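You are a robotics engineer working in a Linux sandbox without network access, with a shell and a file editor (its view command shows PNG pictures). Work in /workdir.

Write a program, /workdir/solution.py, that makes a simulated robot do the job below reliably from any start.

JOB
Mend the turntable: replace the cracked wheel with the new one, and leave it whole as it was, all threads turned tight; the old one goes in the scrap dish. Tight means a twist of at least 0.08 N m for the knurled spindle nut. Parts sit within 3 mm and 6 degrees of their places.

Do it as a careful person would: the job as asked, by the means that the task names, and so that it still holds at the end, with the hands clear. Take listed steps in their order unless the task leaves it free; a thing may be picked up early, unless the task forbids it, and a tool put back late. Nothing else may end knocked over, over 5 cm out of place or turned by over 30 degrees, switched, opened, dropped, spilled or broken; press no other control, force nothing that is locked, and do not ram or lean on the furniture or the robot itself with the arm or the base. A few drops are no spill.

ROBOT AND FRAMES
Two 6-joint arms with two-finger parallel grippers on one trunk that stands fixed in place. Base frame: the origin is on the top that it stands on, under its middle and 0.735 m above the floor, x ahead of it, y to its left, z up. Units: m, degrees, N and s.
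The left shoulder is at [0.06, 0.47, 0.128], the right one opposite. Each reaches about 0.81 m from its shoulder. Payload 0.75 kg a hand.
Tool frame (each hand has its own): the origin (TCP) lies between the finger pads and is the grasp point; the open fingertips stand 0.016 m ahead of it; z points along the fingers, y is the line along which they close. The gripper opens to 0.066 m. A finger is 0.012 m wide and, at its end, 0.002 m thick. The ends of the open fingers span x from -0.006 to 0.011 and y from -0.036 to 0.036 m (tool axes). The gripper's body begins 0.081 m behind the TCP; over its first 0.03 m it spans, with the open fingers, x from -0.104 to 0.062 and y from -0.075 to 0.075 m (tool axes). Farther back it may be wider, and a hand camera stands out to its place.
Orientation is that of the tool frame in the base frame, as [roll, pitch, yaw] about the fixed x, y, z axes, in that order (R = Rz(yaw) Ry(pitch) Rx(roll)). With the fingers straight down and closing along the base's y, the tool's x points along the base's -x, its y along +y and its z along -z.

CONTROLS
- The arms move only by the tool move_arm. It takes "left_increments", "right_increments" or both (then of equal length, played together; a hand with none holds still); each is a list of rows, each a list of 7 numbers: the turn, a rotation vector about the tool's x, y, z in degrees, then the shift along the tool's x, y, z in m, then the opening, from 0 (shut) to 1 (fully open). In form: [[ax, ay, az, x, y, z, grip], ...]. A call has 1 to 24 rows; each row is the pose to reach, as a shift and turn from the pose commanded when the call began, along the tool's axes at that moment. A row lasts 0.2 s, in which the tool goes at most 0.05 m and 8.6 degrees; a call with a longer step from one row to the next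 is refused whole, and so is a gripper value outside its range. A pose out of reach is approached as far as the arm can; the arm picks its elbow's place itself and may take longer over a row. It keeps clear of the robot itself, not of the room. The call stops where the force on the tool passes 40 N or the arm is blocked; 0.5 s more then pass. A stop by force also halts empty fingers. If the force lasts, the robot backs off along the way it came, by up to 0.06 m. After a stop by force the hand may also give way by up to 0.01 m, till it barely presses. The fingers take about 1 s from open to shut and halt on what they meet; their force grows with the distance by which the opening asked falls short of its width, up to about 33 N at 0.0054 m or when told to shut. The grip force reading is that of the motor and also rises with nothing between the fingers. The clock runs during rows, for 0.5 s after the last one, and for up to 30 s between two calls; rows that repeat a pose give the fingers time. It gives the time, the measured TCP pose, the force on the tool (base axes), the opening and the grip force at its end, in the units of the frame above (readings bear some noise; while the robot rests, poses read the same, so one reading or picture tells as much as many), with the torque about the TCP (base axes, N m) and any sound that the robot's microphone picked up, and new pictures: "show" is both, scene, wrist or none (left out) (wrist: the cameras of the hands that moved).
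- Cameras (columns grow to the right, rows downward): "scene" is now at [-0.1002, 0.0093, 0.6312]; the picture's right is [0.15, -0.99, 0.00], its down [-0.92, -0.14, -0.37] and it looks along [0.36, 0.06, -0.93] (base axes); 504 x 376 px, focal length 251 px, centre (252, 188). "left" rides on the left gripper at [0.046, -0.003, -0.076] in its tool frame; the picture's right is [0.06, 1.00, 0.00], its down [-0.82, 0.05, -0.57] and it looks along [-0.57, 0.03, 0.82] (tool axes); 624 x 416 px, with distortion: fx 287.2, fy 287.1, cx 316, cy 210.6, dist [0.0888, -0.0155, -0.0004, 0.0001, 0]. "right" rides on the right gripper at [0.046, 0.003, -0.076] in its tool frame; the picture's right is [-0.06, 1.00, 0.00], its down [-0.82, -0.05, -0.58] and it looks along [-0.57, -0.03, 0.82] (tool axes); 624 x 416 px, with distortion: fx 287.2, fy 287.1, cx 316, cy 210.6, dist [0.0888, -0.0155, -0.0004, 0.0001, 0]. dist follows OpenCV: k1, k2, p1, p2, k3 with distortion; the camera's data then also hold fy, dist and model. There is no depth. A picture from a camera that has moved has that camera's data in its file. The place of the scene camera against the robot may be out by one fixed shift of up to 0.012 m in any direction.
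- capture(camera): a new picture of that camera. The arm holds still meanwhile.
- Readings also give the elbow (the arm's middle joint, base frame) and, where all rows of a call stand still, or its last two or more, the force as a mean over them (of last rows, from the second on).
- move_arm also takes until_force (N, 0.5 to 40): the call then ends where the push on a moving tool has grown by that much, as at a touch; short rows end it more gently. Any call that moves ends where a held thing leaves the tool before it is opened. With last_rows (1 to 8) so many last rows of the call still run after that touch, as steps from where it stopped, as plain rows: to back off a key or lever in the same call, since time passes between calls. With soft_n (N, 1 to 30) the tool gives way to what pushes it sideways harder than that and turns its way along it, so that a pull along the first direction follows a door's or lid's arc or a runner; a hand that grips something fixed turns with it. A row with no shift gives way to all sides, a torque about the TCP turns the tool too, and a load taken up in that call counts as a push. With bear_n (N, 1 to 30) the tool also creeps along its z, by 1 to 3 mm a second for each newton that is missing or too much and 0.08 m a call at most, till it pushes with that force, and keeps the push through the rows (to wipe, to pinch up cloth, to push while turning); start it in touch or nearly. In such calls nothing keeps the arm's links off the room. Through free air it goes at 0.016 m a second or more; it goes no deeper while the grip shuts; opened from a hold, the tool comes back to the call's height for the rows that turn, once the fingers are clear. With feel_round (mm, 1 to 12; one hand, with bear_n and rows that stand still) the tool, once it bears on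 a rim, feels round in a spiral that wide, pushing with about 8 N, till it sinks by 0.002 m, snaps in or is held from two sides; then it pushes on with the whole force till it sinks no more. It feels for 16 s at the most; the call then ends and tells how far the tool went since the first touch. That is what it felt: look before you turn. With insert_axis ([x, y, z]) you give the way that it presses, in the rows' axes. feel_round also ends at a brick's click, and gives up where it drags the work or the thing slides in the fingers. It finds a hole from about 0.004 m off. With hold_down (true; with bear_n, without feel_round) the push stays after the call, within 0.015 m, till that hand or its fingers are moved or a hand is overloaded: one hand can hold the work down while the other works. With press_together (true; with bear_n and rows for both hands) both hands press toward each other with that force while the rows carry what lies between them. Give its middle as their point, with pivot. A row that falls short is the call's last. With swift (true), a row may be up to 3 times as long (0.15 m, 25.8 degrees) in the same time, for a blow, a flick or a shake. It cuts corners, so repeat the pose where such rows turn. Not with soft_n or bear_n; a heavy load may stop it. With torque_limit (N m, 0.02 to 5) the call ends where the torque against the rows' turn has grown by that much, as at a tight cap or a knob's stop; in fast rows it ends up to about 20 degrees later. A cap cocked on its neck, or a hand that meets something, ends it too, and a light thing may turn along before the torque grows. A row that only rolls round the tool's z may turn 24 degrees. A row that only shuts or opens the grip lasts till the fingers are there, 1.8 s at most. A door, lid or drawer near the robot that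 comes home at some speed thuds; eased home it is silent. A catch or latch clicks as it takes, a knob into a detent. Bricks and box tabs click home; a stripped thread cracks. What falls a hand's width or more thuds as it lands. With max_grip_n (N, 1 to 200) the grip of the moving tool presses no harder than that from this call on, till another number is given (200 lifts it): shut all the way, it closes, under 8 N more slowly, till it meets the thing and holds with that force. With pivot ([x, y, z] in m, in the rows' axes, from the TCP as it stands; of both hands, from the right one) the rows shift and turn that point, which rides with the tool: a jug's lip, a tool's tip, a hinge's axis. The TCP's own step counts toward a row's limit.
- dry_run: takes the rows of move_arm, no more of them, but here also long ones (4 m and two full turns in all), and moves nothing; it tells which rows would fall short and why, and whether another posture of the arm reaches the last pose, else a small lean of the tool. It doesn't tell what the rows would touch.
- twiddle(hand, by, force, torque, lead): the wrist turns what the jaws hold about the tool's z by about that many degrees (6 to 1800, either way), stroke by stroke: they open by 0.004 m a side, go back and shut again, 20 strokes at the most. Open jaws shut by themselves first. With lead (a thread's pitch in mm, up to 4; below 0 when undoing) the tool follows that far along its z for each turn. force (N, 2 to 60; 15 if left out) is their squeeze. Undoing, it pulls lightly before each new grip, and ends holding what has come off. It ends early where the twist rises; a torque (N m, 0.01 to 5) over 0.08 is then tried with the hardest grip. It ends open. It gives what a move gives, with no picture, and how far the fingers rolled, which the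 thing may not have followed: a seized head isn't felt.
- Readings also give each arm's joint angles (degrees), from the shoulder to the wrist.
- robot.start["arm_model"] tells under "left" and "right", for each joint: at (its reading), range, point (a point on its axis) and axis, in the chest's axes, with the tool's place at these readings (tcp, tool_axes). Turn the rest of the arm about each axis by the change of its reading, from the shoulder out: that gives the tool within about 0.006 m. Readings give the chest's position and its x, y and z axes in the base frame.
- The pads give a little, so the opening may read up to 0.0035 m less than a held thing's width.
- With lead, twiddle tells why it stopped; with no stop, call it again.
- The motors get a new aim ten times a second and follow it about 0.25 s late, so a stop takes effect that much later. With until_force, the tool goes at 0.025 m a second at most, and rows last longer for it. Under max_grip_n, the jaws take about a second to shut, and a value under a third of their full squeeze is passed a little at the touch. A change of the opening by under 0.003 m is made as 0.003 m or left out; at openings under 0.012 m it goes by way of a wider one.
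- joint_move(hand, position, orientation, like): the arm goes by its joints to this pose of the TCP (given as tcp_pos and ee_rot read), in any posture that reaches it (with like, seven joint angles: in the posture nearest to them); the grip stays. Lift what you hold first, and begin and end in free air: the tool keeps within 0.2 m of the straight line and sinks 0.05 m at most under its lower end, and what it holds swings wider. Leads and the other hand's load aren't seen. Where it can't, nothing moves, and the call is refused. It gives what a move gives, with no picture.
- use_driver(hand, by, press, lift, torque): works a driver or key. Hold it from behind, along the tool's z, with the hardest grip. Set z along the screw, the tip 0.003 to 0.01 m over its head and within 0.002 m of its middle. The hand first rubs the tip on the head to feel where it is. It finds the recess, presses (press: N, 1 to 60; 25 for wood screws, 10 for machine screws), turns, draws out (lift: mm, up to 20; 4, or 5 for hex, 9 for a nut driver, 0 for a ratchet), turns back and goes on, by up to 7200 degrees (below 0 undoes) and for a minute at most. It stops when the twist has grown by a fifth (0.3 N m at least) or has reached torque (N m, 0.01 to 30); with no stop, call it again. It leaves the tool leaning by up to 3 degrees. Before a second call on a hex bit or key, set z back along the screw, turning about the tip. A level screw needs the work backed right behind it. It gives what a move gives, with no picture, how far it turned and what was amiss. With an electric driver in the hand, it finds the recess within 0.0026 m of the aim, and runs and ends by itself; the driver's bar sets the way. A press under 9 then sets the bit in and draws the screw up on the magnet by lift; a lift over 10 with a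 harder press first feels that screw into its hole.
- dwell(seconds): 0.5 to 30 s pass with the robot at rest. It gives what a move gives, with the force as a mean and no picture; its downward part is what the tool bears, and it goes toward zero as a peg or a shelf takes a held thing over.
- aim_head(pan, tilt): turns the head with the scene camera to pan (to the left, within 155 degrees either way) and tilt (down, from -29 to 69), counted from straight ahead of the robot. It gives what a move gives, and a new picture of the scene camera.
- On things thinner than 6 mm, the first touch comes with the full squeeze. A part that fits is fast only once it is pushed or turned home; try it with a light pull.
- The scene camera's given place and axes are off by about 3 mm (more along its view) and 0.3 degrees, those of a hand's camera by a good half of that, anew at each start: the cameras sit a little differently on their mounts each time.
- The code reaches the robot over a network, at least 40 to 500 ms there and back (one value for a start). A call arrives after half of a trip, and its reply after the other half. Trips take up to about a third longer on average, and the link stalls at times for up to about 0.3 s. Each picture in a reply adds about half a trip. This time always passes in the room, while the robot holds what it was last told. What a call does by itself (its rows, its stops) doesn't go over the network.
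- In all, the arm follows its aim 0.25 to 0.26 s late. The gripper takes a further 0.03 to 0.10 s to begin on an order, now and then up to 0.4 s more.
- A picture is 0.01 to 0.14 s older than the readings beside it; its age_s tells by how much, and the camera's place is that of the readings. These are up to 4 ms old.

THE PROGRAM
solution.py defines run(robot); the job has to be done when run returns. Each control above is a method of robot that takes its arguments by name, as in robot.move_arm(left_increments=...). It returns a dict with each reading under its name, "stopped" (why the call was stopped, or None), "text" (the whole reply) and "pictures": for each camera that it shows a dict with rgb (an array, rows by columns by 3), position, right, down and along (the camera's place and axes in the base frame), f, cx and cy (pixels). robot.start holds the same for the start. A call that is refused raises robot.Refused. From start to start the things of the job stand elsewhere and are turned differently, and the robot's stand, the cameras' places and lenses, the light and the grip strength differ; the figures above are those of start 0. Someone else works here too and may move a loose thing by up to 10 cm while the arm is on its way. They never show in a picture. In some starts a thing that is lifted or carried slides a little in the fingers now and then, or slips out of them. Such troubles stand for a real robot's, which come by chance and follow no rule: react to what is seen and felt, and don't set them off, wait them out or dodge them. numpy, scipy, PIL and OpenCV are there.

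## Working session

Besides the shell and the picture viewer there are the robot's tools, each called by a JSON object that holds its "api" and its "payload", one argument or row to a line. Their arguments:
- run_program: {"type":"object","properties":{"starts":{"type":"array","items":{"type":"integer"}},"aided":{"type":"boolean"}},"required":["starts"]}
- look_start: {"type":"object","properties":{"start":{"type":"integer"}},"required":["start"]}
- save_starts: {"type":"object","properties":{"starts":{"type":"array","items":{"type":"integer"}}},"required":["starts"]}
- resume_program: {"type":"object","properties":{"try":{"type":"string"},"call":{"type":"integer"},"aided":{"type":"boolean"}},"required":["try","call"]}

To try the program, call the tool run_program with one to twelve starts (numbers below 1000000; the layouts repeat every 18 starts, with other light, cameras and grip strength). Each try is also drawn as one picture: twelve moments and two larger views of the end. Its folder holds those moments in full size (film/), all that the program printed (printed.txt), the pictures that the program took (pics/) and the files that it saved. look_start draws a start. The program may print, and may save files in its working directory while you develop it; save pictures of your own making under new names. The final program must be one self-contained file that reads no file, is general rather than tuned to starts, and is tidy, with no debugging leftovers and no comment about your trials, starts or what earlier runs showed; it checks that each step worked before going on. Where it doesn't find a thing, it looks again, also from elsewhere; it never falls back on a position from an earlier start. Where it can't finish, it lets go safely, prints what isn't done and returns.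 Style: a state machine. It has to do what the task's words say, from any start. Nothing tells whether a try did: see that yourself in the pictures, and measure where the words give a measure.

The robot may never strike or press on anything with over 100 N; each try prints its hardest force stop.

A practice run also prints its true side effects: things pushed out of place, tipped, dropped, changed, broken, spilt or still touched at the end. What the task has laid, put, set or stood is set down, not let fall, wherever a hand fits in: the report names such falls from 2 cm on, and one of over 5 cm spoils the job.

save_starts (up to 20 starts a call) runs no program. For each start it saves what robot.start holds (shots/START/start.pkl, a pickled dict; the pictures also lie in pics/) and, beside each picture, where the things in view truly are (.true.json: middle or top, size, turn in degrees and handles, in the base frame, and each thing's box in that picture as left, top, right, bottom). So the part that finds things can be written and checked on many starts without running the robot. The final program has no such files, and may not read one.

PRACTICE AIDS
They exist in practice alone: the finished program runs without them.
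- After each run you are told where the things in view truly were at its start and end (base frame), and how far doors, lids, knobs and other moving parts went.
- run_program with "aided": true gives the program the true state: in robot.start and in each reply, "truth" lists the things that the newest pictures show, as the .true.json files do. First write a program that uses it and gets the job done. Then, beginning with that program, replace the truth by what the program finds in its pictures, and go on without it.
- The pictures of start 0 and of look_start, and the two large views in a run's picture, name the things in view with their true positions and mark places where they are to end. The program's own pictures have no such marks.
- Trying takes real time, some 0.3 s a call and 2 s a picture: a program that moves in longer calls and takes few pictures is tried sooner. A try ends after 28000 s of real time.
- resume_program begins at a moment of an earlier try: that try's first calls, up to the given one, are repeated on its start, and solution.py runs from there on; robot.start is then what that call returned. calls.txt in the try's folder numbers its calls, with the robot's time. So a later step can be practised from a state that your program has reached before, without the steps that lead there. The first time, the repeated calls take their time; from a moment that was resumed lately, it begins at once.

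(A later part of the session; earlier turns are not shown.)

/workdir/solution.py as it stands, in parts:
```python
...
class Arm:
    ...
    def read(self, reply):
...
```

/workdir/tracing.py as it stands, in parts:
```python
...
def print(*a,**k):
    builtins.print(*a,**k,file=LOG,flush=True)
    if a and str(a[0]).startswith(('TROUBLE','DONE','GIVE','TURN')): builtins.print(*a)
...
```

{"api": "run_program", "payload": {
  "starts": [7200,7201,7202,7203,7204,7205,7206,7207,7208,7209,7210,7211]
}}

```text
start 7200: the program ran to its end; ended at 688 s after 413 calls; force stops 0; side effects: none; picture: runs/054_start7200/film.png
truly, at the start (base frame, m): turntable middle [0.194, -0.124, 0.054], turned 102.0 degrees; new wheel middle [0.25, 0.163, 0.017], turned 80.0 degrees; platter middle [0.201, -0.158, 0.08], turned 102.0 degrees; record weight middle [0.201, -0.158, 0.117], turned 102.0 degrees; turntable scrap top [0.0, 0.194, 0.004], turned 73.0 degrees; spares tray middle [0.222, 0.203, 0.006], turned 80.0 degrees
truly, at the end (base frame, m): turntable middle [0.192, -0.13, 0.054], turned 101.0 degrees; new wheel middle [0.237, -0.119, 0.064], turned 82.0 degrees; platter middle [0.198, -0.164, 0.08], turned 100.0 degrees; record weight middle [0.198, -0.165, 0.117], turned 101.0 degrees; axle clip middle [0.237, -0.119, 0.074], turned 24.0 degrees; knurled spindle nut middle [0.198, -0.164, 0.106], turned -10.0 degrees; cracked wheel middle [0.0, 0.195, 0.009], turned 100.0 degrees; turntable scrap top [0.0, 0.194, 0.004], turned 73.0 degrees; spares tray middle [0.222, 0.204, 0.006], turned 80.0 degrees; scrap dish middle [0.0, 0.194, 0.011], turned 73.0 degrees
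The spindle nut withstands a twist of 0.45 N m.
Done: the new wheel is in, the nut is tight and the cracked wheel lies in the scrap dish.

start 7201: the program ran to its end; ended at 639 s after 430 calls; force stops 0; side effects: none; picture: runs/054_start7201/film.png
truly, at the start (base frame, m): turntable middle [0.2, -0.124, 0.054], turned 83.0 degrees; new wheel middle [0.242, 0.125, 0.017], turned 73.0 degrees; platter middle [0.196, -0.159, 0.08], turned 83.0 degrees; record weight middle [0.196, -0.159, 0.117], turned 83.0 degrees; turntable scrap top [0.03, 0.214, 0.004], turned 72.0 degrees; spares tray middle [0.219, 0.169, 0.006], turned 73.0 degrees
truly, at the end (base frame, m): turntable middle [0.199, -0.128, 0.054], turned 83.0 degrees; new wheel middle [0.245, -0.131, 0.064], turned 72.0 degrees; platter middle [0.194, -0.162, 0.08], turned 84.0 degrees; record weight middle [0.195, -0.161, 0.117], turned 82.0 degrees; axle clip middle [0.246, -0.132, 0.074], turned 7.0 degrees; cracked wheel middle [0.029, 0.213, 0.009], turned 83.0 degrees; turntable scrap top [0.027, 0.213, 0.004], turned 72.0 degrees; spares tray middle [0.219, 0.169, 0.006], turned 73.0 degrees; scrap dish middle [0.027, 0.213, 0.011], turned 72.0 degrees
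remove_weight: the right arm was stopped in row 12 (right hand): the held thing left the tool; the commanded pose is now the measured one
The spindle nut withstands a twist of 0.26 N m.
Done: the new wheel is in, the nut is tight and the cracked wheel lies in the scrap dish.

start 7202: the program ran to its end; ended at 842 s after 437 calls; force stops 0; side effects: none; picture: runs/054_start7202/film.png
truly, at the start (base frame, m): turntable middle [0.192, -0.041, 0.054], turned 83.0 degrees; new wheel middle [0.248, 0.254, 0.017], turned 93.0 degrees; platter middle [0.188, -0.076, 0.08], turned 83.0 degrees; record weight middle [0.188, -0.076, 0.117], turned 83.0 degrees; turntable scrap top [0.031, 0.213, 0.004], turned 87.0 degrees; spares tray middle [0.211, 0.287, 0.006], turned 93.0 degrees; scrap dish middle [0.031, 0.213, 0.011], turned 87.0 degrees
truly, at the end (base frame, m): turntable middle [0.189, -0.05, 0.054], turned 82.0 degrees; new wheel middle [0.236, -0.055, 0.064], turned 94.0 degrees; platter middle [0.184, -0.084, 0.08], turned 81.0 degrees; record weight middle [0.185, -0.083, 0.117], turned 84.0 degrees; axle clip middle [0.236, -0.054, 0.074], turned 5.0 degrees; cracked wheel middle [0.031, 0.207, 0.009], turned 83.0 degrees; turntable scrap top [0.031, 0.212, 0.004], turned 87.0 degrees; spares tray middle [0.211, 0.286, 0.006], turned 93.0 degrees; scrap dish middle [0.031, 0.212, 0.011], turned 87.0 degrees
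remove_weight: the right arm was stopped in row 11 (right hand): the held thing left the tool; the commanded pose is now the measured one
The spindle nut withstands a twist of 0.29 N m.
Done: the new wheel is in, the nut is tight and the cracked wheel lies in the scrap dish.

start 7203: the program ran to its end; ended at 784 s after 426 calls; force stops 0; side effects: none; picture: runs/054_start7203/film.png
truly, at the start (base frame, m): turntable middle [0.213, -0.07, 0.054], turned 81.0 degrees; new wheel middle [0.264, 0.187, 0.017], turned 88.0 degrees; platter middle [0.208, -0.104, 0.08], turned 81.0 degrees; record weight middle [0.208, -0.104, 0.117], turned 81.0 degrees; turntable scrap top [0.069, 0.175, 0.004], turned 96.0 degrees; spares tray middle [0.23, 0.223, 0.006], turned 88.0 degrees; scrap dish middle [0.069, 0.175, 0.011], turned 96.0 degrees
truly, at the end (base frame, m): turntable middle [0.212, -0.074, 0.054], turned 80.0 degrees; new wheel middle [0.258, -0.08, 0.064], turned 91.0 degrees; platter middle [0.205, -0.109, 0.08], turned 80.0 degrees; record weight middle [0.205, -0.107, 0.117], turned 81.0 degrees; axle clip middle [0.258, -0.08, 0.074], turned 4.0 degrees; cracked wheel middle [0.07, 0.171, 0.009], turned 81.0 degrees; turntable scrap top [0.069, 0.174, 0.004], turned 96.0 degrees; spares tray middle [0.23, 0.223, 0.006], turned 88.0 degrees; scrap dish middle [0.069, 0.174, 0.011], turned 96.0 degrees
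The spindle nut withstands a twist of 0.40 N m.
Done: the new wheel is in, the nut is tight and the cracked wheel lies in the scrap dish.

start 7204: the program ran to its end; ended at 646 s after 454 calls; force stops 0; side effects: none; picture: runs/054_start7204/film.png
truly, at the start (base frame, m): turntable middle [0.189, -0.1, 0.054], turned 89.0 degrees; new wheel middle [0.257, 0.21, 0.017], turned 94.0 degrees; platter middle [0.188, -0.135, 0.08], turned 89.0 degrees; record weight middle [0.188, -0.135, 0.117], turned 89.0 degrees; turntable scrap top [0.016, 0.174, 0.004], turned 121.0 degrees; spares tray middle [0.22, 0.243, 0.006], turned 94.0 degrees; scrap dish middle [0.016, 0.174, 0.011], turned 121.0 degrees
truly, at the end (base frame, m): turntable middle [0.187, -0.105, 0.054], turned 88.0 degrees; new wheel middle [0.234, -0.104, 0.064], turned 94.0 degrees; platter middle [0.186, -0.14, 0.08], turned 88.0 degrees; record weight middle [0.186, -0.139, 0.117], turned 96.0 degrees; axle clip middle [0.233, -0.105, 0.074], turned 12.0 degrees; knurled spindle nut middle [0.186, -0.14, 0.106], turned -35.0 degrees; cracked wheel middle [0.012, 0.171, 0.009], turned 88.0 degrees; turntable scrap top [0.015, 0.174, 0.004], turned 121.0 degrees; spares tray middle [0.22, 0.243, 0.006], turned 94.0 degrees; scrap dish middle [0.015, 0.174, 0.011], turned 121.0 degrees
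The spindle nut withstands a twist of 0.45 N m.
fit_weight: the record weight does not go down
Done: the new wheel is in, the nut is tight and the cracked wheel lies in the scrap dish.

start 7205: the program ran to its end; ended at 631 s after 446 calls; force stops 0; side effects: none; picture: runs/054_start7205/film.png
truly, at the start (base frame, m): turntable middle [0.186, -0.088, 0.054], turned 85.0 degrees; new wheel middle [0.247, 0.17, 0.017], turned 84.0 degrees; platter middle [0.183, -0.123, 0.08], turned 85.0 degrees; record weight middle [0.183, -0.123, 0.117], turned 85.0 degrees; turntable scrap top [0.042, 0.209, 0.004], turned 77.0 degrees; spares tray middle [0.216, 0.208, 0.006], turned 84.0 degrees; scrap dish middle [0.042, 0.209, 0.011], turned 77.0 degrees
truly, at the end (base frame, m): turntable middle [0.185, -0.092, 0.054], turned 85.0 degrees; new wheel middle [0.232, -0.094, 0.064], turned 85.0 degrees; platter middle [0.182, -0.127, 0.08], turned 85.0 degrees; record weight middle [0.182, -0.128, 0.117], turned 85.0 degrees; axle clip middle [0.232, -0.094, 0.074], turned 9.0 degrees; knurled spindle nut middle [0.182, -0.127, 0.106], turned -32.0 degrees; cracked wheel middle [0.039, 0.21, 0.009], turned 85.0 degrees; turntable scrap top [0.038, 0.208, 0.004], turned 77.0 degrees; spares tray middle [0.216, 0.208, 0.006], turned 84.0 degrees; scrap dish middle [0.038, 0.208, 0.011], turned 77.0 degrees
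The spindle nut withstands a twist of 0.35 N m.
Done: the new wheel is in, the nut is tight and the cracked wheel lies in the scrap dish.

start 7206: the program ran to its end; ended at 703 s after 491 calls; force stops 0; side effects: none; picture: runs/054_start7206/film.png
truly, at the start (base frame, m): turntable middle [0.175, -0.192, 0.054], turned 91.0 degrees; new wheel middle [0.251, 0.159, 0.017], turned 103.0 degrees; platter middle [0.176, -0.227, 0.08], turned 91.0 degrees; record weight middle [0.176, -0.227, 0.117], turned 91.0 degrees; turntable scrap top [0.002, 0.167, 0.004], turned 104.0 degrees; spares tray middle [0.209, 0.185, 0.006], turned 103.0 degrees
truly, at the end (base frame, m): turntable middle [0.174, -0.196, 0.054], turned 90.0 degrees; new wheel middle [0.22, -0.194, 0.064], turned 102.0 degrees; platter middle [0.173, -0.231, 0.08], turned 88.0 degrees; record weight middle [0.174, -0.23, 0.117], turned 94.0 degrees; knurled spindle nut middle [0.174, -0.231, 0.106], turned -14.0 degrees; cracked wheel middle [-0.003, 0.168, 0.009], turned 96.0 degrees; turntable scrap top [0.001, 0.165, 0.004], turned 104.0 degrees; spares tray middle [0.209, 0.185, 0.006], turned 103.0 degrees; scrap dish middle [0.001, 0.165, 0.011], turned 104.0 degrees
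remove_nut: the right arm was stopped in row 10 (right hand): the held thing left the tool; the commanded pose is now the measured one
The spindle nut withstands a twist of 0.31 N m.
Done: the new wheel is in, the nut is tight and the cracked wheel lies in the scrap dish.

start 7207: the program ran to its end; ended at 697 s after 433 calls; force stops 0; side effects: none; picture: runs/054_start7207/film.png
truly, at the start (base frame, m): turntable middle [0.197, -0.076, 0.054], turned 90.0 degrees; new wheel middle [0.236, 0.196, 0.017], turned 80.0 degrees; platter middle [0.197, -0.111, 0.08], turned 90.0 degrees; record weight middle [0.197, -0.111, 0.117], turned 90.0 degrees; turntable scrap top [0.038, 0.183, 0.004], turned 86.0 degrees; spares tray middle [0.207, 0.237, 0.006], turned 80.0 degrees; scrap dish middle [0.038, 0.183, 0.011], turned 86.0 degrees
truly, at the end (base frame, m): turntable middle [0.197, -0.076, 0.054], turned 90.0 degrees; new wheel middle [0.243, -0.075, 0.064], turned 79.0 degrees; platter middle [0.197, -0.111, 0.08], turned 90.0 degrees; record weight middle [0.198, -0.111, 0.117], turned 86.0 degrees; axle clip middle [0.244, -0.075, 0.074], turned 15.0 degrees; knurled spindle nut middle [0.197, -0.111, 0.106], turned -33.0 degrees; cracked wheel middle [0.041, 0.189, 0.009], turned 95.0 degrees; turntable scrap top [0.038, 0.183, 0.004], turned 86.0 degrees; spares tray middle [0.208, 0.236, 0.006], turned 80.0 degrees; scrap dish middle [0.038, 0.183, 0.011], turned 86.0 degrees
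The spindle nut withstands a twist of 0.34 N m.
Done: the new wheel is in, the nut is tight and the cracked wheel lies in the scrap dish.

start 7208: the program ran to its end; ended at 640 s after 405 calls; force stops 0; side effects: none; picture: runs/054_start7208/film.png
truly, at the start (base frame, m): turntable middle [0.197, -0.088, 0.054], turned 93.0 degrees; new wheel middle [0.227, 0.156, 0.017], turned 90.0 degrees; platter middle [0.198, -0.123, 0.08], turned 93.0 degrees; record weight middle [0.198, -0.123, 0.117], turned 93.0 degrees; turntable scrap top [0.034, 0.197, 0.004], turned 93.0 degrees; spares tray middle [0.192, 0.191, 0.006], turned 90.0 degrees; scrap dish middle [0.034, 0.197, 0.011], turned 93.0 degrees
truly, at the end (base frame, m): turntable middle [0.195, -0.092, 0.054], turned 92.0 degrees; new wheel middle [0.242, -0.088, 0.064], turned 90.0 degrees; platter middle [0.197, -0.127, 0.08], turned 95.0 degrees; record weight middle [0.197, -0.126, 0.117], turned 92.0 degrees; axle clip middle [0.242, -0.088, 0.074], turned 16.0 degrees; knurled spindle nut middle [0.197, -0.127, 0.106], turned -42.0 degrees; cracked wheel middle [0.035, 0.196, 0.009], turned 92.0 degrees; turntable scrap top [0.034, 0.196, 0.004], turned 93.0 degrees; spares tray middle [0.192, 0.191, 0.006], turned 90.0 degrees; scrap dish middle [0.034, 0.196, 0.011], turned 93.0 degrees
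The spindle nut withstands a twist of 0.48 N m.
Done: the new wheel is in, the nut is tight and the cracked wheel lies in the scrap dish.

start 7209: the program ran to its end; ended at 651 s after 419 calls; force stops 0; side effects: none; picture: runs/054_start7209/film.png
truly, at the start (base frame, m): turntable middle [0.18, -0.11, 0.054], turned 88.0 degrees; new wheel middle [0.238, 0.19, 0.017], turned 86.0 degrees; platter middle [0.179, -0.145, 0.08], turned 88.0 degrees; record weight middle [0.179, -0.145, 0.117], turned 88.0 degrees; turntable scrap top [0.036, 0.183, 0.004], turned 102.0 degrees; spares tray middle [0.205, 0.228, 0.006], turned 86.0 degrees
truly, at the end (base frame, m): turntable middle [0.179, -0.113, 0.054], turned 88.0 degrees; new wheel middle [0.225, -0.112, 0.064], turned 85.0 degrees; platter middle [0.177, -0.147, 0.08], turned 87.0 degrees; record weight middle [0.177, -0.147, 0.117], turned 85.0 degrees; axle clip middle [0.226, -0.113, 0.074], turned 12.0 degrees; knurled spindle nut middle [0.177, -0.148, 0.106], turned -37.0 degrees; cracked wheel middle [0.037, 0.185, 0.009], turned 88.0 degrees; turntable scrap top [0.036, 0.182, 0.004], turned 102.0 degrees; spares tray middle [0.205, 0.228, 0.006], turned 86.0 degrees; scrap dish middle [0.036, 0.182, 0.011], turned 102.0 degrees
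The spindle nut withstands a twist of 0.39 N m.
Done: the new wheel is in, the nut is tight and the cracked wheel lies in the scrap dish.

start 7210: the program ran to its end; ended at 664 s after 402 calls; force stops 0; side effects: none; picture: runs/054_start7210/film.png
truly, at the start (base frame, m): turntable middle [0.236, -0.084, 0.054], turned 84.0 degrees; new wheel middle [0.242, 0.166, 0.017], turned 84.0 degrees; platter middle [0.232, -0.119, 0.08], turned 84.0 degrees; record weight middle [0.232, -0.119, 0.117], turned 84.0 degrees; turntable scrap top [0.018, 0.18, 0.004], turned 105.0 degrees; spares tray middle [0.211, 0.205, 0.006], turned 84.0 degrees; scrap dish middle [0.018, 0.18, 0.011], turned 105.0 degrees
truly, at the end (base frame, m): turntable middle [0.235, -0.086, 0.054], turned 84.0 degrees; new wheel middle [0.282, -0.089, 0.064], turned 77.0 degrees; platter middle [0.231, -0.121, 0.08], turned 84.0 degrees; record weight middle [0.231, -0.12, 0.117], turned 84.0 degrees; axle clip middle [0.281, -0.089, 0.074], turned 7.0 degrees; knurled spindle nut middle [0.231, -0.121, 0.106], turned -43.0 degrees; cracked wheel middle [0.019, 0.177, 0.009], turned 84.0 degrees; turntable scrap top [0.018, 0.18, 0.004], turned 105.0 degrees; spares tray middle [0.211, 0.205, 0.006], turned 84.0 degrees; scrap dish middle [0.018, 0.18, 0.011], turned 105.0 degrees
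The spindle nut withstands a twist of 0.39 N m.
Done: the new wheel is in, the nut is tight and the cracked wheel lies in the scrap dish.

start 7211: the program ran to its end; ended at 630 s after 401 calls; force stops 0; side effects: none; picture: runs/054_start7211/film.png
truly, at the start (base frame, m): turntable middle [0.206, -0.117, 0.054], turned 102.0 degrees; new wheel middle [0.242, 0.143, 0.017], turned 94.0 degrees; platter middle [0.214, -0.152, 0.08], turned 102.0 degrees; record weight middle [0.214, -0.152, 0.117], turned 102.0 degrees; turntable scrap top [0.033, 0.161, 0.004], turned 87.0 degrees; spares tray middle [0.205, 0.176, 0.006], turned 94.0 degrees
truly, at the end (base frame, m): turntable middle [0.203, -0.124, 0.054], turned 101.0 degrees; new wheel middle [0.249, -0.113, 0.064], turned 93.0 degrees; platter middle [0.209, -0.159, 0.08], turned 101.0 degrees; record weight middle [0.21, -0.157, 0.117], turned 102.0 degrees; axle clip middle [0.248, -0.114, 0.074], turned 26.0 degrees; cracked wheel middle [0.031, 0.158, 0.009], turned 141.0 degrees; turntable scrap top [0.032, 0.158, 0.004], turned 87.0 degrees; spares tray middle [0.205, 0.176, 0.006], turned 94.0 degrees; scrap dish middle [0.032, 0.158, 0.011], turned 87.0 degrees
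The spindle nut withstands a twist of 0.38 N m.
Done: the new wheel is in, the nut is tight and the cracked wheel lies in the scrap dish.
```

```bash
cd /workdir && ls runs/054_start7206 runs/054_start7206/film; cat > t62.py <<'E'
import numpy as np
# start: deck x,y,yaw | wheel | platter | weight | clip | nut | cracked | dish
D={7200:((192,-130,101),(237,-119,64),(198,-164,80),(198,-165,117),(237,-119,74),(198,-164,106),(0,195,9),(0,194)),
7201:((199,-128,83),(245,-131,64),(194,-162,80),(195,-161,117),(246,-132,74),None,(29,213,9),(27,213)),
7202:((189,-50,82),(236,-55,64),(184,-84,80),(185,-83,117),(236,-54,74),None,(31,207,9),(31,212)),
7203:((212,-74,80),(258,-80,64),(205,-109,80),(205,-107,117),(258,-80,74),None,(70,171,9),(69,174)),
7204:((187,-105,88),(234,-104,64),(186,-140,80),(186,-139,117),(233,-105,74),(186,-140,106),(12,171,9),(15,174)),
7205:((185,-92,85),(232,-94,64),(182,-127,80),(182,-128,117),(232,-94,74),(182,-127,106),(39,210,9),(38,208)),
7206:((174,-196,90),(220,-194,64),(173,-231,80),(174,-230,117),None,(174,-231,106),(-3,168,9),(1,165)),
7207:((197,-76,90),(243,-75,64),(197,-111,80),(198,-111,117),(244,-75,74),(197,-111,106),(41,189,9),(38,183)),
7208:((195,-92,92),(242,-88,64),(197,-127,80),(197,-126,117),(242,-88,74),(197,-127,106),(35,196,9),(34,196)),
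7209:((179,-113,88),(225,-112,64),(177,-147,80),(177,-147,117),(226,-113,74),(177,-148,106),(37,185,9),(36,182)),
7210:((235,-86,84),(282,-89,64),(231,-121,80),(231,-120,117),(281,-89,74),(231,-121,106),(19,177,9),(18,180)),
7211:((203,-124,101),(249,-113,64),(209,-159,80),(210,-157,117),(248,-114,74),None,(31,158,9),(32,158))}
seat=[(2.2,-46.8,63.6),(-35,0,80.4),(-35,0,117.4),(2.2,-46.8,73.5),(-35,0,106.4)]
for s,r in D.items():
    x,y,a=r[0]; c,n=np.cos(np.radians(a)),np.sin(np.radians(a)); out=[]
    for p,(u,v,z) in zip(r[1:6],seat): out.append('  - ' if p is None else '%4.1f'%np.linalg.norm(np.array(p)-[x+c*u-n*v,y+n*u+c*v,z]))
    print(s,'wheel/platter/weight/clip/nut mm off:',*out,'| cracked wheel from dish middle %.0f'%np.hypot(*(np.array(r[6][:2])-r[7])))
E
python3 t62.py; python3 -c "
import cv2
im=cv2.imread('runs/054_start7206/film.png'); print(im.shape); cv2.imwrite('o.png',cv2.resize(im,None,fx=.75,fy=.75,interpolation=cv2.INTER_AREA))"
```

```text
runs/054_start7206:
calls.txt
film
film.png
pics
printed.txt
solution.py

runs/054_start7206/film:
00_0s.png
01_20s.png
02_61s.png
03_85s.png
04_123s.png
05_158s.png
06_231s.png
07_291s.png
08_410s.png
09_511s.png
10_666s.png
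11_703s.png
7200 wheel/platter/weight/clip/nut mm off:  0.7  0.9  1.0  0.7  0.9 | cracked wheel from dish middle 1
7201 wheel/platter/weight/clip/nut mm off:  1.0  1.1  1.8  0.7   -  | cracked wheel from dish middle 2
7202 wheel/platter/weight/clip/nut mm off:  0.9  0.8  1.9  0.7   -  | cracked wheel from dish middle 5
7203 wheel/platter/weight/clip/nut mm off:  0.6  1.1  1.8  0.7   -  | cracked wheel from dish middle 3
7204 wheel/platter/weight/clip/nut mm off:  0.6  0.5  1.1  1.1  0.5 | cracked wheel from dish middle 4
7205 wheel/platter/weight/clip/nut mm off:  0.5  0.4  1.2  0.5  0.4 | cracked wheel from dish middle 2
7206 wheel/platter/weight/clip/nut mm off:  0.9  1.1  1.1   -   0.4 | cracked wheel from dish middle 5
7207 wheel/platter/weight/clip/nut mm off:  1.5  0.4  1.1  1.3  0.4 | cracked wheel from dish middle 7
7208 wheel/platter/weight/clip/nut mm off:  0.5  0.9  1.3  0.6  0.9 | cracked wheel from dish middle 1
7209 wheel/platter/weight/clip/nut mm off:  1.0  1.3  1.3  0.8  0.9 | cracked wheel from dish middle 3
7210 wheel/platter/weight/clip/nut mm off:  0.5  0.6  1.0  1.0  0.6 | cracked wheel from dish middle 3
7211 wheel/platter/weight/clip/nut mm off:  0.6  1.0  1.5  1.3   -  | cracked wheel from dish middle 1
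(1000, 1280, 3)
```

View /workdir/o.png

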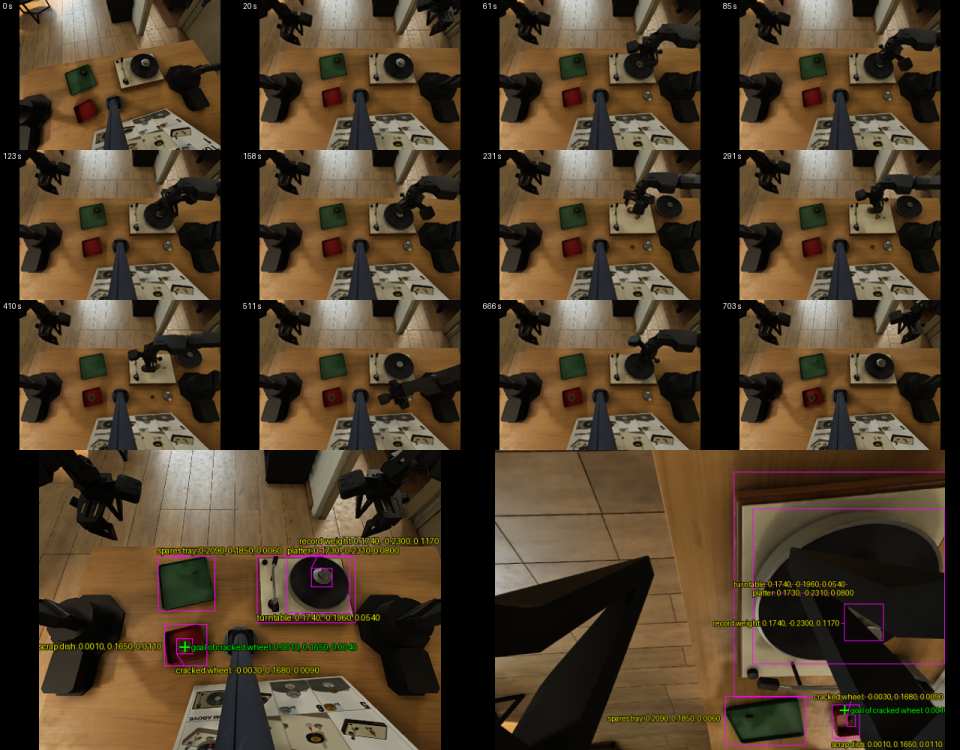

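```bash
cd /workdir && cat > t63.py <<'E'
import glob,cv2,numpy as np,json,sys
def pics(run): return sorted(glob.glob(f'runs/{run}/pics/*right.png'))
def pos(f): return np.array(json.load(open(f[:-4]+'.json'))['position'])
def tile(f,t):
    im=cv2.imread(f); im=(255*(im/255.)**.7).astype(np.uint8)[60:290,200:430]; cv2.putText(im,t+' '+f.split('/')[-1][:3],(3,14),0,.5,(0,255,255),1); return im
def before_excursion(run,k):
    P=pics(run); X=np.array([pos(f) for f in P]); far=np.linalg.norm((X-X[-1])[:,:2],axis=1)>.11
    i=[j for j in range(len(P)-1) if not far[j] and far[j+1]][-k]
    return P[i]
if __name__=='__main__':
    T=[]
    for a in sys.argv[1:]:
        run,k=a.split(':'); T.append(tile(before_excursion(run,int(k)),run[9:]))
    cv2.imwrite('o.png',np.hstack(T))
E
ls runs/054_start7201/pics | head -4; python3 t63.py 054_start7201:1 054_start7202:1 054_start7203:1 054_start7211:1 054_start7206:3
```

```text
000_left.json
000_left.png
000_right.json
000_right.png
```

View /workdir/o.png

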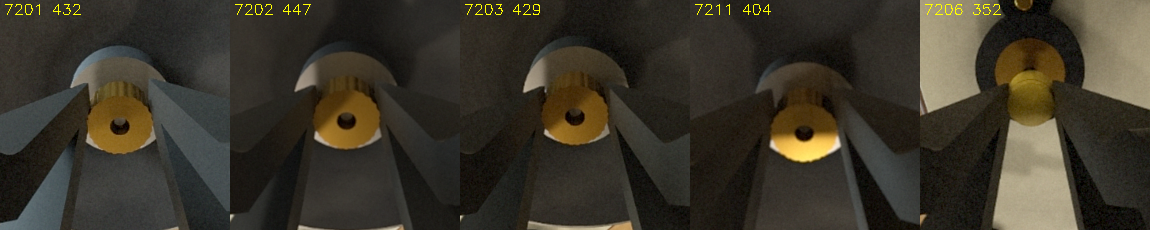

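```bash
cd /workdir && python3 - <<'E'
from t63 import *
P=[f for f in pics('054_start7206') if 340<=int(f.split('/')[-1][:3])<=375]
for f in P: print(f[-13:],pos(f))
cv2.imwrite('o.png',np.hstack([tile(f,'') for f in P[:6]]))
E
sed -n 322,350p runs/054_start7206/calls.txt | tr '\n' ';'
```

```text
342_right.png [ 0.1681 -0.3115  0.1659]
350_right.png [ 0.1686 -0.3125  0.159 ]
352_right.png [ 0.2146 -0.2282  0.1793]
364_right.png [ 0.2581 -0.1978  0.1881]
365_right.png [ 0.2581 -0.1978  0.1881]
367_right.png [ 0.2759 -0.5115  0.1436]
322 456.4 s move_arm;323 460.4 s move_arm;324 460.6 s capture;325 460.8 s capture;326 465.9 s move_arm;327 466.0 s capture;328 467.4 s move_arm;329 468.7 s move_arm;330 469.6 s move_arm;331 470.4 s move_arm;332 471.2 s move_arm;333 472.6 s move_arm;334 473.4 s move_arm;335 474.4 s move_arm;336 474.6 s capture;337 480.1 s move_arm;338 483.8 s move_arm;339 483.9 s capture;340 484.9 s move_arm;341 485.7 s move_arm;342 486.5 s move_arm;343 487.4 s move_arm;344 488.2 s move_arm;345 489.8 s move_arm;346 491.6 s move_arm;347 492.5 s move_arm;348 493.3 s move_arm;349 494.1 s move_arm;350 495.4 s move_arm;
```

View /workdir/o.png

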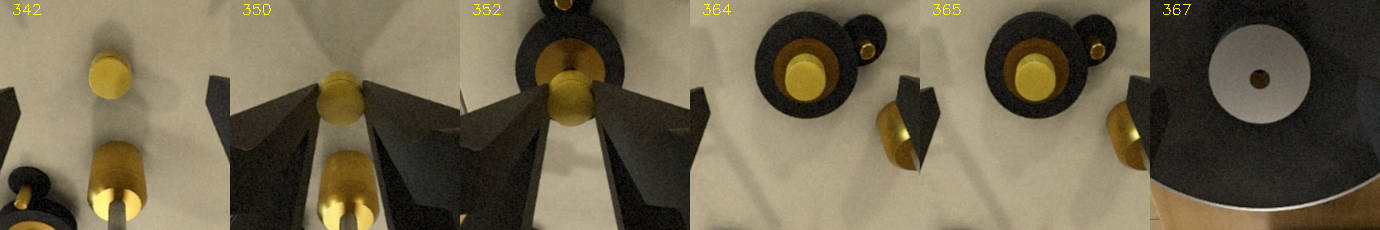

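{"api": "run_program", "payload": {
  "starts": [7212,7213,7214,7215,7216,7217,7218,7219,7220,7221,7222,7223]
}}

```text
start 7212: the program ran to its end; ended at 621 s after 415 calls; force stops 0; side effects: none; picture: runs/055_start7212/film.png
truly, at the start (base frame, m): turntable middle [0.206, -0.15, 0.054], turned 76.0 degrees; new wheel middle [0.262, 0.154, 0.017], turned 95.0 degrees; platter middle [0.198, -0.184, 0.08], turned 76.0 degrees; record weight middle [0.198, -0.184, 0.117], turned 76.0 degrees; turntable scrap top [0.013, 0.187, 0.004], turned 79.0 degrees; spares tray middle [0.224, 0.186, 0.006], turned 95.0 degrees
truly, at the end (base frame, m): turntable middle [0.203, -0.159, 0.054], turned 76.0 degrees; new wheel middle [0.248, -0.168, 0.064], turned 91.0 degrees; platter middle [0.194, -0.193, 0.08], turned 76.0 degrees; record weight middle [0.194, -0.192, 0.117], turned 72.0 degrees; axle clip middle [0.248, -0.168, 0.074], turned 0.0 degrees; cracked wheel middle [0.018, 0.174, 0.009], turned 84.0 degrees; turntable scrap top [0.016, 0.184, 0.004], turned 79.0 degrees; spares tray middle [0.224, 0.186, 0.006], turned 95.0 degrees; scrap dish middle [0.016, 0.184, 0.011], turned 79.0 degrees
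fit_platter: the right arm was stopped in row 7 (right hand): the held thing left the tool; the commanded pose is now the measured one
The spindle nut withstands a twist of 0.28 N m.
Done: the new wheel is in, the nut is tight and the cracked wheel lies in the scrap dish.

start 7213: the program ran to its end; ended at 668 s after 449 calls; force stops 0; side effects: none; picture: runs/055_start7213/film.png
truly, at the start (base frame, m): turntable middle [0.191, -0.13, 0.054], turned 89.0 degrees; new wheel middle [0.237, 0.153, 0.017], turned 84.0 degrees; platter middle [0.19, -0.165, 0.08], turned 89.0 degrees; record weight middle [0.19, -0.165, 0.117], turned 89.0 degrees; turntable scrap top [0.025, 0.216, 0.004], turned 67.0 degrees; spares tray middle [0.206, 0.192, 0.006], turned 84.0 degrees; scrap dish middle [0.025, 0.216, 0.011], turned 67.0 degrees
truly, at the end (base frame, m): turntable middle [0.19, -0.132, 0.054], turned 89.0 degrees; new wheel middle [0.236, -0.131, 0.064], turned 84.0 degrees; platter middle [0.188, -0.167, 0.08], turned 88.0 degrees; record weight middle [0.189, -0.166, 0.117], turned 88.0 degrees; axle clip middle [0.236, -0.131, 0.074], turned 11.0 degrees; cracked wheel middle [0.023, 0.219, 0.009], turned 88.0 degrees; turntable scrap top [0.026, 0.215, 0.004], turned 67.0 degrees; spares tray middle [0.206, 0.192, 0.006], turned 84.0 degrees; scrap dish middle [0.026, 0.215, 0.011], turned 67.0 degrees
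fit_platter: the right arm was stopped in row 5 (right hand): the held thing left the tool; the commanded pose is now the measured one
The spindle nut withstands a twist of 0.31 N m.
Done: the new wheel is in, the nut is tight and the cracked wheel lies in the scrap dish.

start 7214: the program ran to its end; ended at 635 s after 408 calls; force stops 0; side effects: none; picture: runs/055_start7214/film.png
truly, at the start (base frame, m): turntable middle [0.188, -0.086, 0.054], turned 90.0 degrees; new wheel middle [0.246, 0.147, 0.017], turned 84.0 degrees; platter middle [0.188, -0.121, 0.08], turned 90.0 degrees; record weight middle [0.188, -0.121, 0.117], turned 90.0 degrees; turntable scrap top [0.002, 0.136, 0.004], turned 89.0 degrees; spares tray middle [0.215, 0.186, 0.006], turned 84.0 degrees
truly, at the end (base frame, m): turntable middle [0.186, -0.092, 0.054], turned 89.0 degrees; new wheel middle [0.233, -0.091, 0.064], turned 77.0 degrees; platter middle [0.185, -0.127, 0.08], turned 89.0 degrees; record weight middle [0.185, -0.127, 0.117], turned 90.0 degrees; axle clip middle [0.232, -0.091, 0.074], turned 13.0 degrees; knurled spindle nut middle [0.185, -0.127, 0.106], turned -35.0 degrees; cracked wheel middle [0.004, 0.139, 0.009], turned 180.0 degrees; turntable scrap top [0.002, 0.138, 0.004], turned 89.0 degrees; spares tray middle [0.215, 0.186, 0.006], turned 84.0 degrees; scrap dish middle [0.002, 0.138, 0.011], turned 89.0 degrees
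The spindle nut withstands a twist of 0.43 N m.
Done: the new wheel is in, the nut is tight and the cracked wheel lies in the scrap dish.

start 7215: the program ran to its end; ended at 736 s after 431 calls; force stops 0; side effects: none; picture: runs/055_start7215/film.png
truly, at the start (base frame, m): turntable middle [0.208, -0.082, 0.054], turned 89.0 degrees; new wheel middle [0.242, 0.226, 0.017], turned 81.0 degrees; platter middle [0.207, -0.117, 0.08], turned 89.0 degrees; record weight middle [0.207, -0.117, 0.117], turned 89.0 degrees; turntable scrap top [0.025, 0.224, 0.004], turned 103.0 degrees; spares tray middle [0.213, 0.267, 0.006], turned 81.0 degrees; scrap dish middle [0.025, 0.224, 0.011], turned 103.0 degrees
truly, at the end (base frame, m): turntable middle [0.207, -0.085, 0.054], turned 88.0 degrees; new wheel middle [0.253, -0.084, 0.064], turned 79.0 degrees; platter middle [0.206, -0.12, 0.08], turned 88.0 degrees; record weight middle [0.206, -0.12, 0.117], turned 90.0 degrees; axle clip middle [0.253, -0.084, 0.074], turned 12.0 degrees; knurled spindle nut middle [0.206, -0.12, 0.106], turned -36.0 degrees; cracked wheel middle [0.028, 0.223, 0.009], turned 88.0 degrees; turntable scrap top [0.028, 0.223, 0.004], turned 103.0 degrees; spares tray middle [0.213, 0.267, 0.006], turned 81.0 degrees; scrap dish middle [0.028, 0.223, 0.011], turned 103.0 degrees
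The spindle nut withstands a twist of 0.36 N m.
Done: the new wheel is in, the nut is tight and the cracked wheel lies in the scrap dish.

start 7216: the program ran to its end; ended at 655 s after 396 calls; force stops 0; side effects: none; picture: runs/055_start7216/film.png
truly, at the start (base frame, m): turntable middle [0.212, -0.131, 0.054], turned 100.0 degrees; new wheel middle [0.239, 0.138, 0.017], turned 72.0 degrees; platter middle [0.218, -0.166, 0.08], turned 100.0 degrees; record weight middle [0.218, -0.166, 0.117], turned 100.0 degrees; turntable scrap top [0.019, 0.185, 0.004], turned 92.0 degrees; spares tray middle [0.217, 0.183, 0.006], turned 72.0 degrees; scrap dish middle [0.019, 0.185, 0.011], turned 92.0 degrees
truly, at the end (base frame, m): turntable middle [0.211, -0.134, 0.054], turned 100.0 degrees; new wheel middle [0.257, -0.124, 0.064], turned 71.0 degrees; platter middle [0.217, -0.169, 0.08], turned 100.0 degrees; record weight middle [0.217, -0.167, 0.117], turned 101.0 degrees; axle clip middle [0.256, -0.124, 0.074], turned 25.0 degrees; cracked wheel middle [0.018, 0.19, 0.009], turned 100.0 degrees; turntable scrap top [0.019, 0.184, 0.004], turned 92.0 degrees; spares tray middle [0.217, 0.183, 0.006], turned 72.0 degrees; scrap dish middle [0.019, 0.184, 0.011], turned 92.0 degrees
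The spindle nut withstands a twist of 0.30 N m.
Done: the new wheel is in, the nut is tight and the cracked wheel lies in the scrap dish.

start 7217: the program ran to its end; ended at 640 s after 408 calls; force stops 0; side effects: none; picture: runs/055_start7217/film.png
truly, at the start (base frame, m): turntable middle [0.207, -0.165, 0.054], turned 104.0 degrees; new wheel middle [0.239, 0.166, 0.017], turned 95.0 degrees; platter middle [0.216, -0.199, 0.08], turned 104.0 degrees; record weight middle [0.216, -0.199, 0.117], turned 104.0 degrees; turntable scrap top [0.022, 0.199, 0.004], turned 108.0 degrees; spares tray middle [0.201, 0.198, 0.006], turned 95.0 degrees
truly, at the end (base frame, m): turntable middle [0.206, -0.167, 0.054], turned 104.0 degrees; new wheel middle [0.251, -0.155, 0.064], turned 94.0 degrees; platter middle [0.214, -0.202, 0.08], turned 104.0 degrees; record weight middle [0.215, -0.201, 0.117], turned 106.0 degrees; cracked wheel middle [0.02, 0.2, 0.009], turned 103.0 degrees; turntable scrap top [0.022, 0.198, 0.004], turned 108.0 degrees; spares tray middle [0.202, 0.198, 0.006], turned 95.0 degrees; scrap dish middle [0.022, 0.198, 0.011], turned 108.0 degrees
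The spindle nut withstands a twist of 0.28 N m.
Done: the new wheel is in, the nut is tight and the cracked wheel lies in the scrap dish.

start 7218: the program ran to its end; ended at 664 s after 413 calls; force stops 0; side effects: none; picture: runs/055_start7218/film.png
truly, at the start (base frame, m): turntable middle [0.194, -0.123, 0.054], turned 102.0 degrees; new wheel middle [0.25, 0.163, 0.017], turned 80.0 degrees; platter middle [0.201, -0.158, 0.08], turned 102.0 degrees; record weight middle [0.201, -0.158, 0.117], turned 102.0 degrees; turntable scrap top [0.0, 0.194, 0.004], turned 73.0 degrees; spares tray middle [0.222, 0.204, 0.006], turned 80.0 degrees
truly, at the end (base frame, m): turntable middle [0.192, -0.129, 0.054], turned 100.0 degrees; new wheel middle [0.237, -0.118, 0.064], turned 82.0 degrees; platter middle [0.198, -0.164, 0.08], turned 101.0 degrees; record weight middle [0.197, -0.163, 0.117], turned 102.0 degrees; axle clip middle [0.237, -0.118, 0.074], turned 25.0 degrees; knurled spindle nut middle [0.198, -0.163, 0.106], turned -17.0 degrees; cracked wheel middle [0.001, 0.191, 0.009], turned 100.0 degrees; turntable scrap top [0.0, 0.194, 0.004], turned 73.0 degrees; spares tray middle [0.222, 0.203, 0.006], turned 80.0 degrees; scrap dish middle [0.0, 0.194, 0.011], turned 73.0 degrees
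The spindle nut withstands a twist of 0.27 N m.
Done: the new wheel is in, the nut is tight and the cracked wheel lies in the scrap dish.

start 7219: the program ran to its end; ended at 614 s after 421 calls; force stops 0; side effects: none; picture: runs/055_start7219/film.png
truly, at the start (base frame, m): turntable middle [0.2, -0.124, 0.054], turned 83.0 degrees; new wheel middle [0.242, 0.125, 0.017], turned 73.0 degrees; platter middle [0.196, -0.159, 0.08], turned 83.0 degrees; record weight middle [0.196, -0.159, 0.117], turned 83.0 degrees; turntable scrap top [0.03, 0.214, 0.004], turned 72.0 degrees; spares tray middle [0.219, 0.169, 0.006], turned 73.0 degrees; scrap dish middle [0.03, 0.214, 0.011], turned 72.0 degrees
truly, at the end (base frame, m): turntable middle [0.198, -0.129, 0.054], turned 82.0 degrees; new wheel middle [0.245, -0.133, 0.064], turned 68.0 degrees; platter middle [0.193, -0.163, 0.08], turned 83.0 degrees; record weight middle [0.194, -0.162, 0.117], turned 83.0 degrees; axle clip middle [0.245, -0.133, 0.074], turned 7.0 degrees; cracked wheel middle [0.032, 0.216, 0.009], turned 83.0 degrees; turntable scrap top [0.03, 0.213, 0.004], turned 72.0 degrees; spares tray middle [0.219, 0.169, 0.006], turned 73.0 degrees; scrap dish middle [0.03, 0.213, 0.011], turned 72.0 degrees
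The spindle nut withstands a twist of 0.42 N m.
Done: the new wheel is in, the nut is tight and the cracked wheel lies in the scrap dish.

start 7220: the program ran to its end; ended at 637 s after 409 calls; force stops 0; side effects: none; picture: runs/055_start7220/film.png
truly, at the start (base frame, m): turntable middle [0.192, -0.041, 0.054], turned 83.0 degrees; new wheel middle [0.248, 0.254, 0.017], turned 93.0 degrees; platter middle [0.188, -0.076, 0.08], turned 83.0 degrees; record weight middle [0.188, -0.076, 0.117], turned 83.0 degrees; turntable scrap top [0.031, 0.213, 0.004], turned 87.0 degrees; spares tray middle [0.211, 0.287, 0.006], turned 93.0 degrees; scrap dish middle [0.031, 0.213, 0.011], turned 87.0 degrees
truly, at the end (base frame, m): turntable middle [0.191, -0.046, 0.054], turned 82.0 degrees; new wheel middle [0.238, -0.05, 0.064], turned 95.0 degrees; platter middle [0.186, -0.08, 0.08], turned 82.0 degrees; record weight middle [0.185, -0.08, 0.117], turned 83.0 degrees; axle clip middle [0.237, -0.05, 0.074], turned 6.0 degrees; cracked wheel middle [0.031, 0.208, 0.009], turned 83.0 degrees; turntable scrap top [0.031, 0.212, 0.004], turned 87.0 degrees; spares tray middle [0.211, 0.286, 0.006], turned 93.0 degrees; scrap dish middle [0.031, 0.212, 0.011], turned 87.0 degrees
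The spindle nut withstands a twist of 0.33 N m.
Done: the new wheel is in, the nut is tight and the cracked wheel lies in the scrap dish.

start 7221: the program ran to its end; ended at 818 s after 437 calls; force stops 0; side effects: none; picture: runs/055_start7221/film.png
truly, at the start (base frame, m): turntable middle [0.213, -0.07, 0.054], turned 81.0 degrees; new wheel middle [0.264, 0.187, 0.017], turned 88.0 degrees; platter middle [0.208, -0.104, 0.08], turned 81.0 degrees; record weight middle [0.208, -0.104, 0.117], turned 81.0 degrees; turntable scrap top [0.069, 0.175, 0.004], turned 96.0 degrees; spares tray middle [0.23, 0.223, 0.006], turned 88.0 degrees; scrap dish middle [0.069, 0.175, 0.011], turned 96.0 degrees
truly, at the end (base frame, m): turntable middle [0.212, -0.072, 0.054], turned 81.0 degrees; new wheel middle [0.259, -0.078, 0.064], turned 89.0 degrees; platter middle [0.206, -0.107, 0.08], turned 80.0 degrees; record weight middle [0.206, -0.108, 0.117], turned 80.0 degrees; axle clip middle [0.259, -0.078, 0.074], turned 4.0 degrees; cracked wheel middle [0.067, 0.174, 0.009], turned 80.0 degrees; turntable scrap top [0.065, 0.175, 0.004], turned 96.0 degrees; spares tray middle [0.23, 0.223, 0.006], turned 88.0 degrees; scrap dish middle [0.065, 0.175, 0.011], turned 96.0 degrees
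The spindle nut withstands a twist of 0.46 N m.
Done: the new wheel is in, the nut is tight and the cracked wheel lies in the scrap dish.

start 7222: the program ran to its end; ended at 686 s after 387 calls; force stops 0; side effects: none; picture: runs/055_start7222/film.png
truly, at the start (base frame, m): turntable middle [0.189, -0.1, 0.054], turned 89.0 degrees; new wheel middle [0.257, 0.21, 0.017], turned 94.0 degrees; platter middle [0.188, -0.135, 0.08], turned 89.0 degrees; record weight middle [0.188, -0.135, 0.117], turned 89.0 degrees; turntable scrap top [0.016, 0.174, 0.004], turned 121.0 degrees; spares tray middle [0.22, 0.243, 0.006], turned 94.0 degrees; scrap dish middle [0.016, 0.174, 0.011], turned 121.0 degrees
truly, at the end (base frame, m): turntable middle [0.189, -0.1, 0.054], turned 89.0 degrees; new wheel middle [0.235, -0.099, 0.064], turned 95.0 degrees; platter middle [0.188, -0.136, 0.08], turned 89.0 degrees; record weight middle [0.189, -0.134, 0.117], turned 90.0 degrees; axle clip middle [0.235, -0.099, 0.074], turned 9.0 degrees; knurled spindle nut middle [0.188, -0.135, 0.106], turned -35.0 degrees; cracked wheel middle [0.012, 0.173, 0.009], turned 88.0 degrees; turntable scrap top [0.016, 0.174, 0.004], turned 121.0 degrees; spares tray middle [0.22, 0.243, 0.006], turned 94.0 degrees; scrap dish middle [0.016, 0.174, 0.011], turned 121.0 degrees
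The spindle nut withstands a twist of 0.34 N m.
Done: the new wheel is in, the nut is tight and the cracked wheel lies in the scrap dish.

start 7223: the program ran to its end; ended at 692 s after 411 calls; force stops 0; side effects: none; picture: runs/055_start7223/film.png
truly, at the start (base frame, m): turntable middle [0.186, -0.088, 0.054], turned 85.0 degrees; new wheel middle [0.247, 0.17, 0.017], turned 84.0 degrees; platter middle [0.183, -0.123, 0.08], turned 85.0 degrees; record weight middle [0.183, -0.123, 0.117], turned 85.0 degrees; turntable scrap top [0.042, 0.209, 0.004], turned 77.0 degrees; spares tray middle [0.216, 0.208, 0.006], turned 84.0 degrees; scrap dish middle [0.042, 0.209, 0.011], turned 77.0 degrees
truly, at the end (base frame, m): turntable middle [0.185, -0.092, 0.054], turned 85.0 degrees; new wheel middle [0.232, -0.094, 0.064], turned 84.0 degrees; platter middle [0.182, -0.128, 0.08], turned 85.0 degrees; record weight middle [0.181, -0.127, 0.117], turned 87.0 degrees; axle clip middle [0.232, -0.095, 0.074], turned 6.0 degrees; cracked wheel middle [0.047, 0.208, 0.009], turned 85.0 degrees; turntable scrap top [0.047, 0.207, 0.004], turned 77.0 degrees; spares tray middle [0.216, 0.208, 0.006], turned 84.0 degrees; scrap dish middle [0.047, 0.207, 0.011], turned 77.0 degrees
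The spindle nut withstands a twist of 0.38 N m.
Done: the new wheel is in, the nut is tight and the cracked wheel lies in the scrap dish.
```

```bash
cd /workdir && python3 - <<'E'
s=open('t62.py').read()
D='''D={7212:((203,-159,76),(248,-168,64),(194,-193,80),(194,-192,117),(248,-168,74),None,(18,174,9),(16,184)),
7213:((190,-132,89),(236,-131,64),(188,-167,80),(189,-166,117),(236,-131,74),None,(23,219,9),(26,215)),
7214:((186,-92,89),(233,-91,64),(185,-127,80),(185,-127,117),(232,-91,74),(185,-127,106),(4,139,9),(2,138)),
7215:((207,-85,88),(253,-84,64),(206,-120,80),(206,-120,117),(253,-84,74),(206,-120,106),(28,223,9),(28,223)),
7216:((211,-134,100),(257,-124,64),(217,-169,80),(217,-167,117),(256,-124,74),None,(18,190,9),(19,184)),
7217:((206,-167,104),(251,-155,64),(214,-202,80),(215,-201,117),None,None,(20,200,9),(22,198)),
7218:((192,-129,100),(237,-118,64),(198,-164,80),(197,-163,117),(237,-118,74),(198,-163,106),(1,191,9),(0,194)),
7219:((198,-129,82),(245,-133,64),(193,-163,80),(194,-162,117),(245,-133,74),None,(32,216,9),(30,213)),
7220:((191,-46,82),(238,-50,64),(186,-80,80),(185,-80,117),(237,-50,74),None,(31,208,9),(31,212)),
7221:((212,-72,81),(259,-78,64),(206,-107,80),(206,-108,117),(259,-78,74),None,(67,174,9),(65,175)),
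7222:((189,-100,89),(235,-99,64),(188,-136,80),(189,-134,117),(235,-99,74),(188,-135,106),(12,173,9),(16,174)),
7223:((185,-92,85),(232,-94,64),(182,-128,80),(181,-127,117),(232,-95,74),None,(47,208,9),(47,207))}
'''
exec('import numpy as np\n'+D+s[s.index('seat='):])
from t63 import *
T=[tile(before_excursion('055_start%d'%n,1),str(n)) for n in (7212,7213,7216,7217,7219,7220,7221,7223)]
P=pics('055_start7217'); X=np.array([pos(f) for f in P])
i=[j for j in range(len(P)-1) if X[j+1,1]<-.45 and X[j,1]>-.45][-1]
T+=[tile(P[i],'7217 clip'),tile(P[-1],'7217 end')]
cv2.imwrite('o.png',np.vstack([np.hstack(T[:5]),np.hstack(T[5:])]))
E
cmp solution.py runs/055_start7223/solution.py && cmp solution.py runs/054_start7200/solution.py && echo same file; grep -hv 'withstands\|^Done' runs/05[45]_*/printed.txt | cut -c1-110; grep -h withstands runs/05[45]_*/printed.txt | awk '{print $8}' | sort | sed -n '1p;$p'
```

```text
7212 wheel/platter/weight/clip/nut mm off:  1.0  0.7  1.2  1.1   -  | cracked wheel from dish middle 10
7213 wheel/platter/weight/clip/nut mm off:  1.0  1.4  1.1  1.0   -  | cracked wheel from dish middle 5
7214 wheel/platter/weight/clip/nut mm off:  0.6  0.6  0.6  1.0  0.6 | cracked wheel from dish middle 2
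7215 wheel/platter/weight/clip/nut mm off:  1.0  0.5  0.5  1.1  0.5 | cracked wheel from dish middle 0
7216 wheel/platter/weight/clip/nut mm off:  0.6  0.7  1.5  0.9   -  | cracked wheel from dish middle 6
7217 wheel/platter/weight/clip/nut mm off:  1.5  1.2  0.7   -    -  | cracked wheel from dish middle 3
7218 wheel/platter/weight/clip/nut mm off:  1.1  0.7  1.2  1.1  0.6 | cracked wheel from dish middle 3
7219 wheel/platter/weight/clip/nut mm off:  0.6  0.8  1.9  0.7   -  | cracked wheel from dish middle 4
7220 wheel/platter/weight/clip/nut mm off:  0.6  0.8  1.4  0.9   -  | cracked wheel from dish middle 4
7221 wheel/platter/weight/clip/nut mm off:  1.0  0.8  1.6  1.1   -  | cracked wheel from dish middle 2
7222 wheel/platter/weight/clip/nut mm off:  1.0  1.1  1.2  1.0  0.6 | cracked wheel from dish middle 4
7223 wheel/platter/weight/clip/nut mm off:  0.5  1.2  1.0  1.2   -  | cracked wheel from dish middle 1
same file
remove_weight: the right arm was stopped in row 12 (right hand): the held thing left the tool; the commanded p
remove_weight: the right arm was stopped in row 11 (right hand): the held thing left the tool; the commanded p
fit_weight: the record weight does not go down
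remove_nut: the right arm was stopped in row 10 (right hand): the held thing left the tool; the commanded pose
fit_platter: the right arm was stopped in row 7 (right hand): the held thing left the tool; the commanded pose
fit_platter: the right arm was stopped in row 5 (right hand): the held thing left the tool; the commanded pose
0.26
0.48
```

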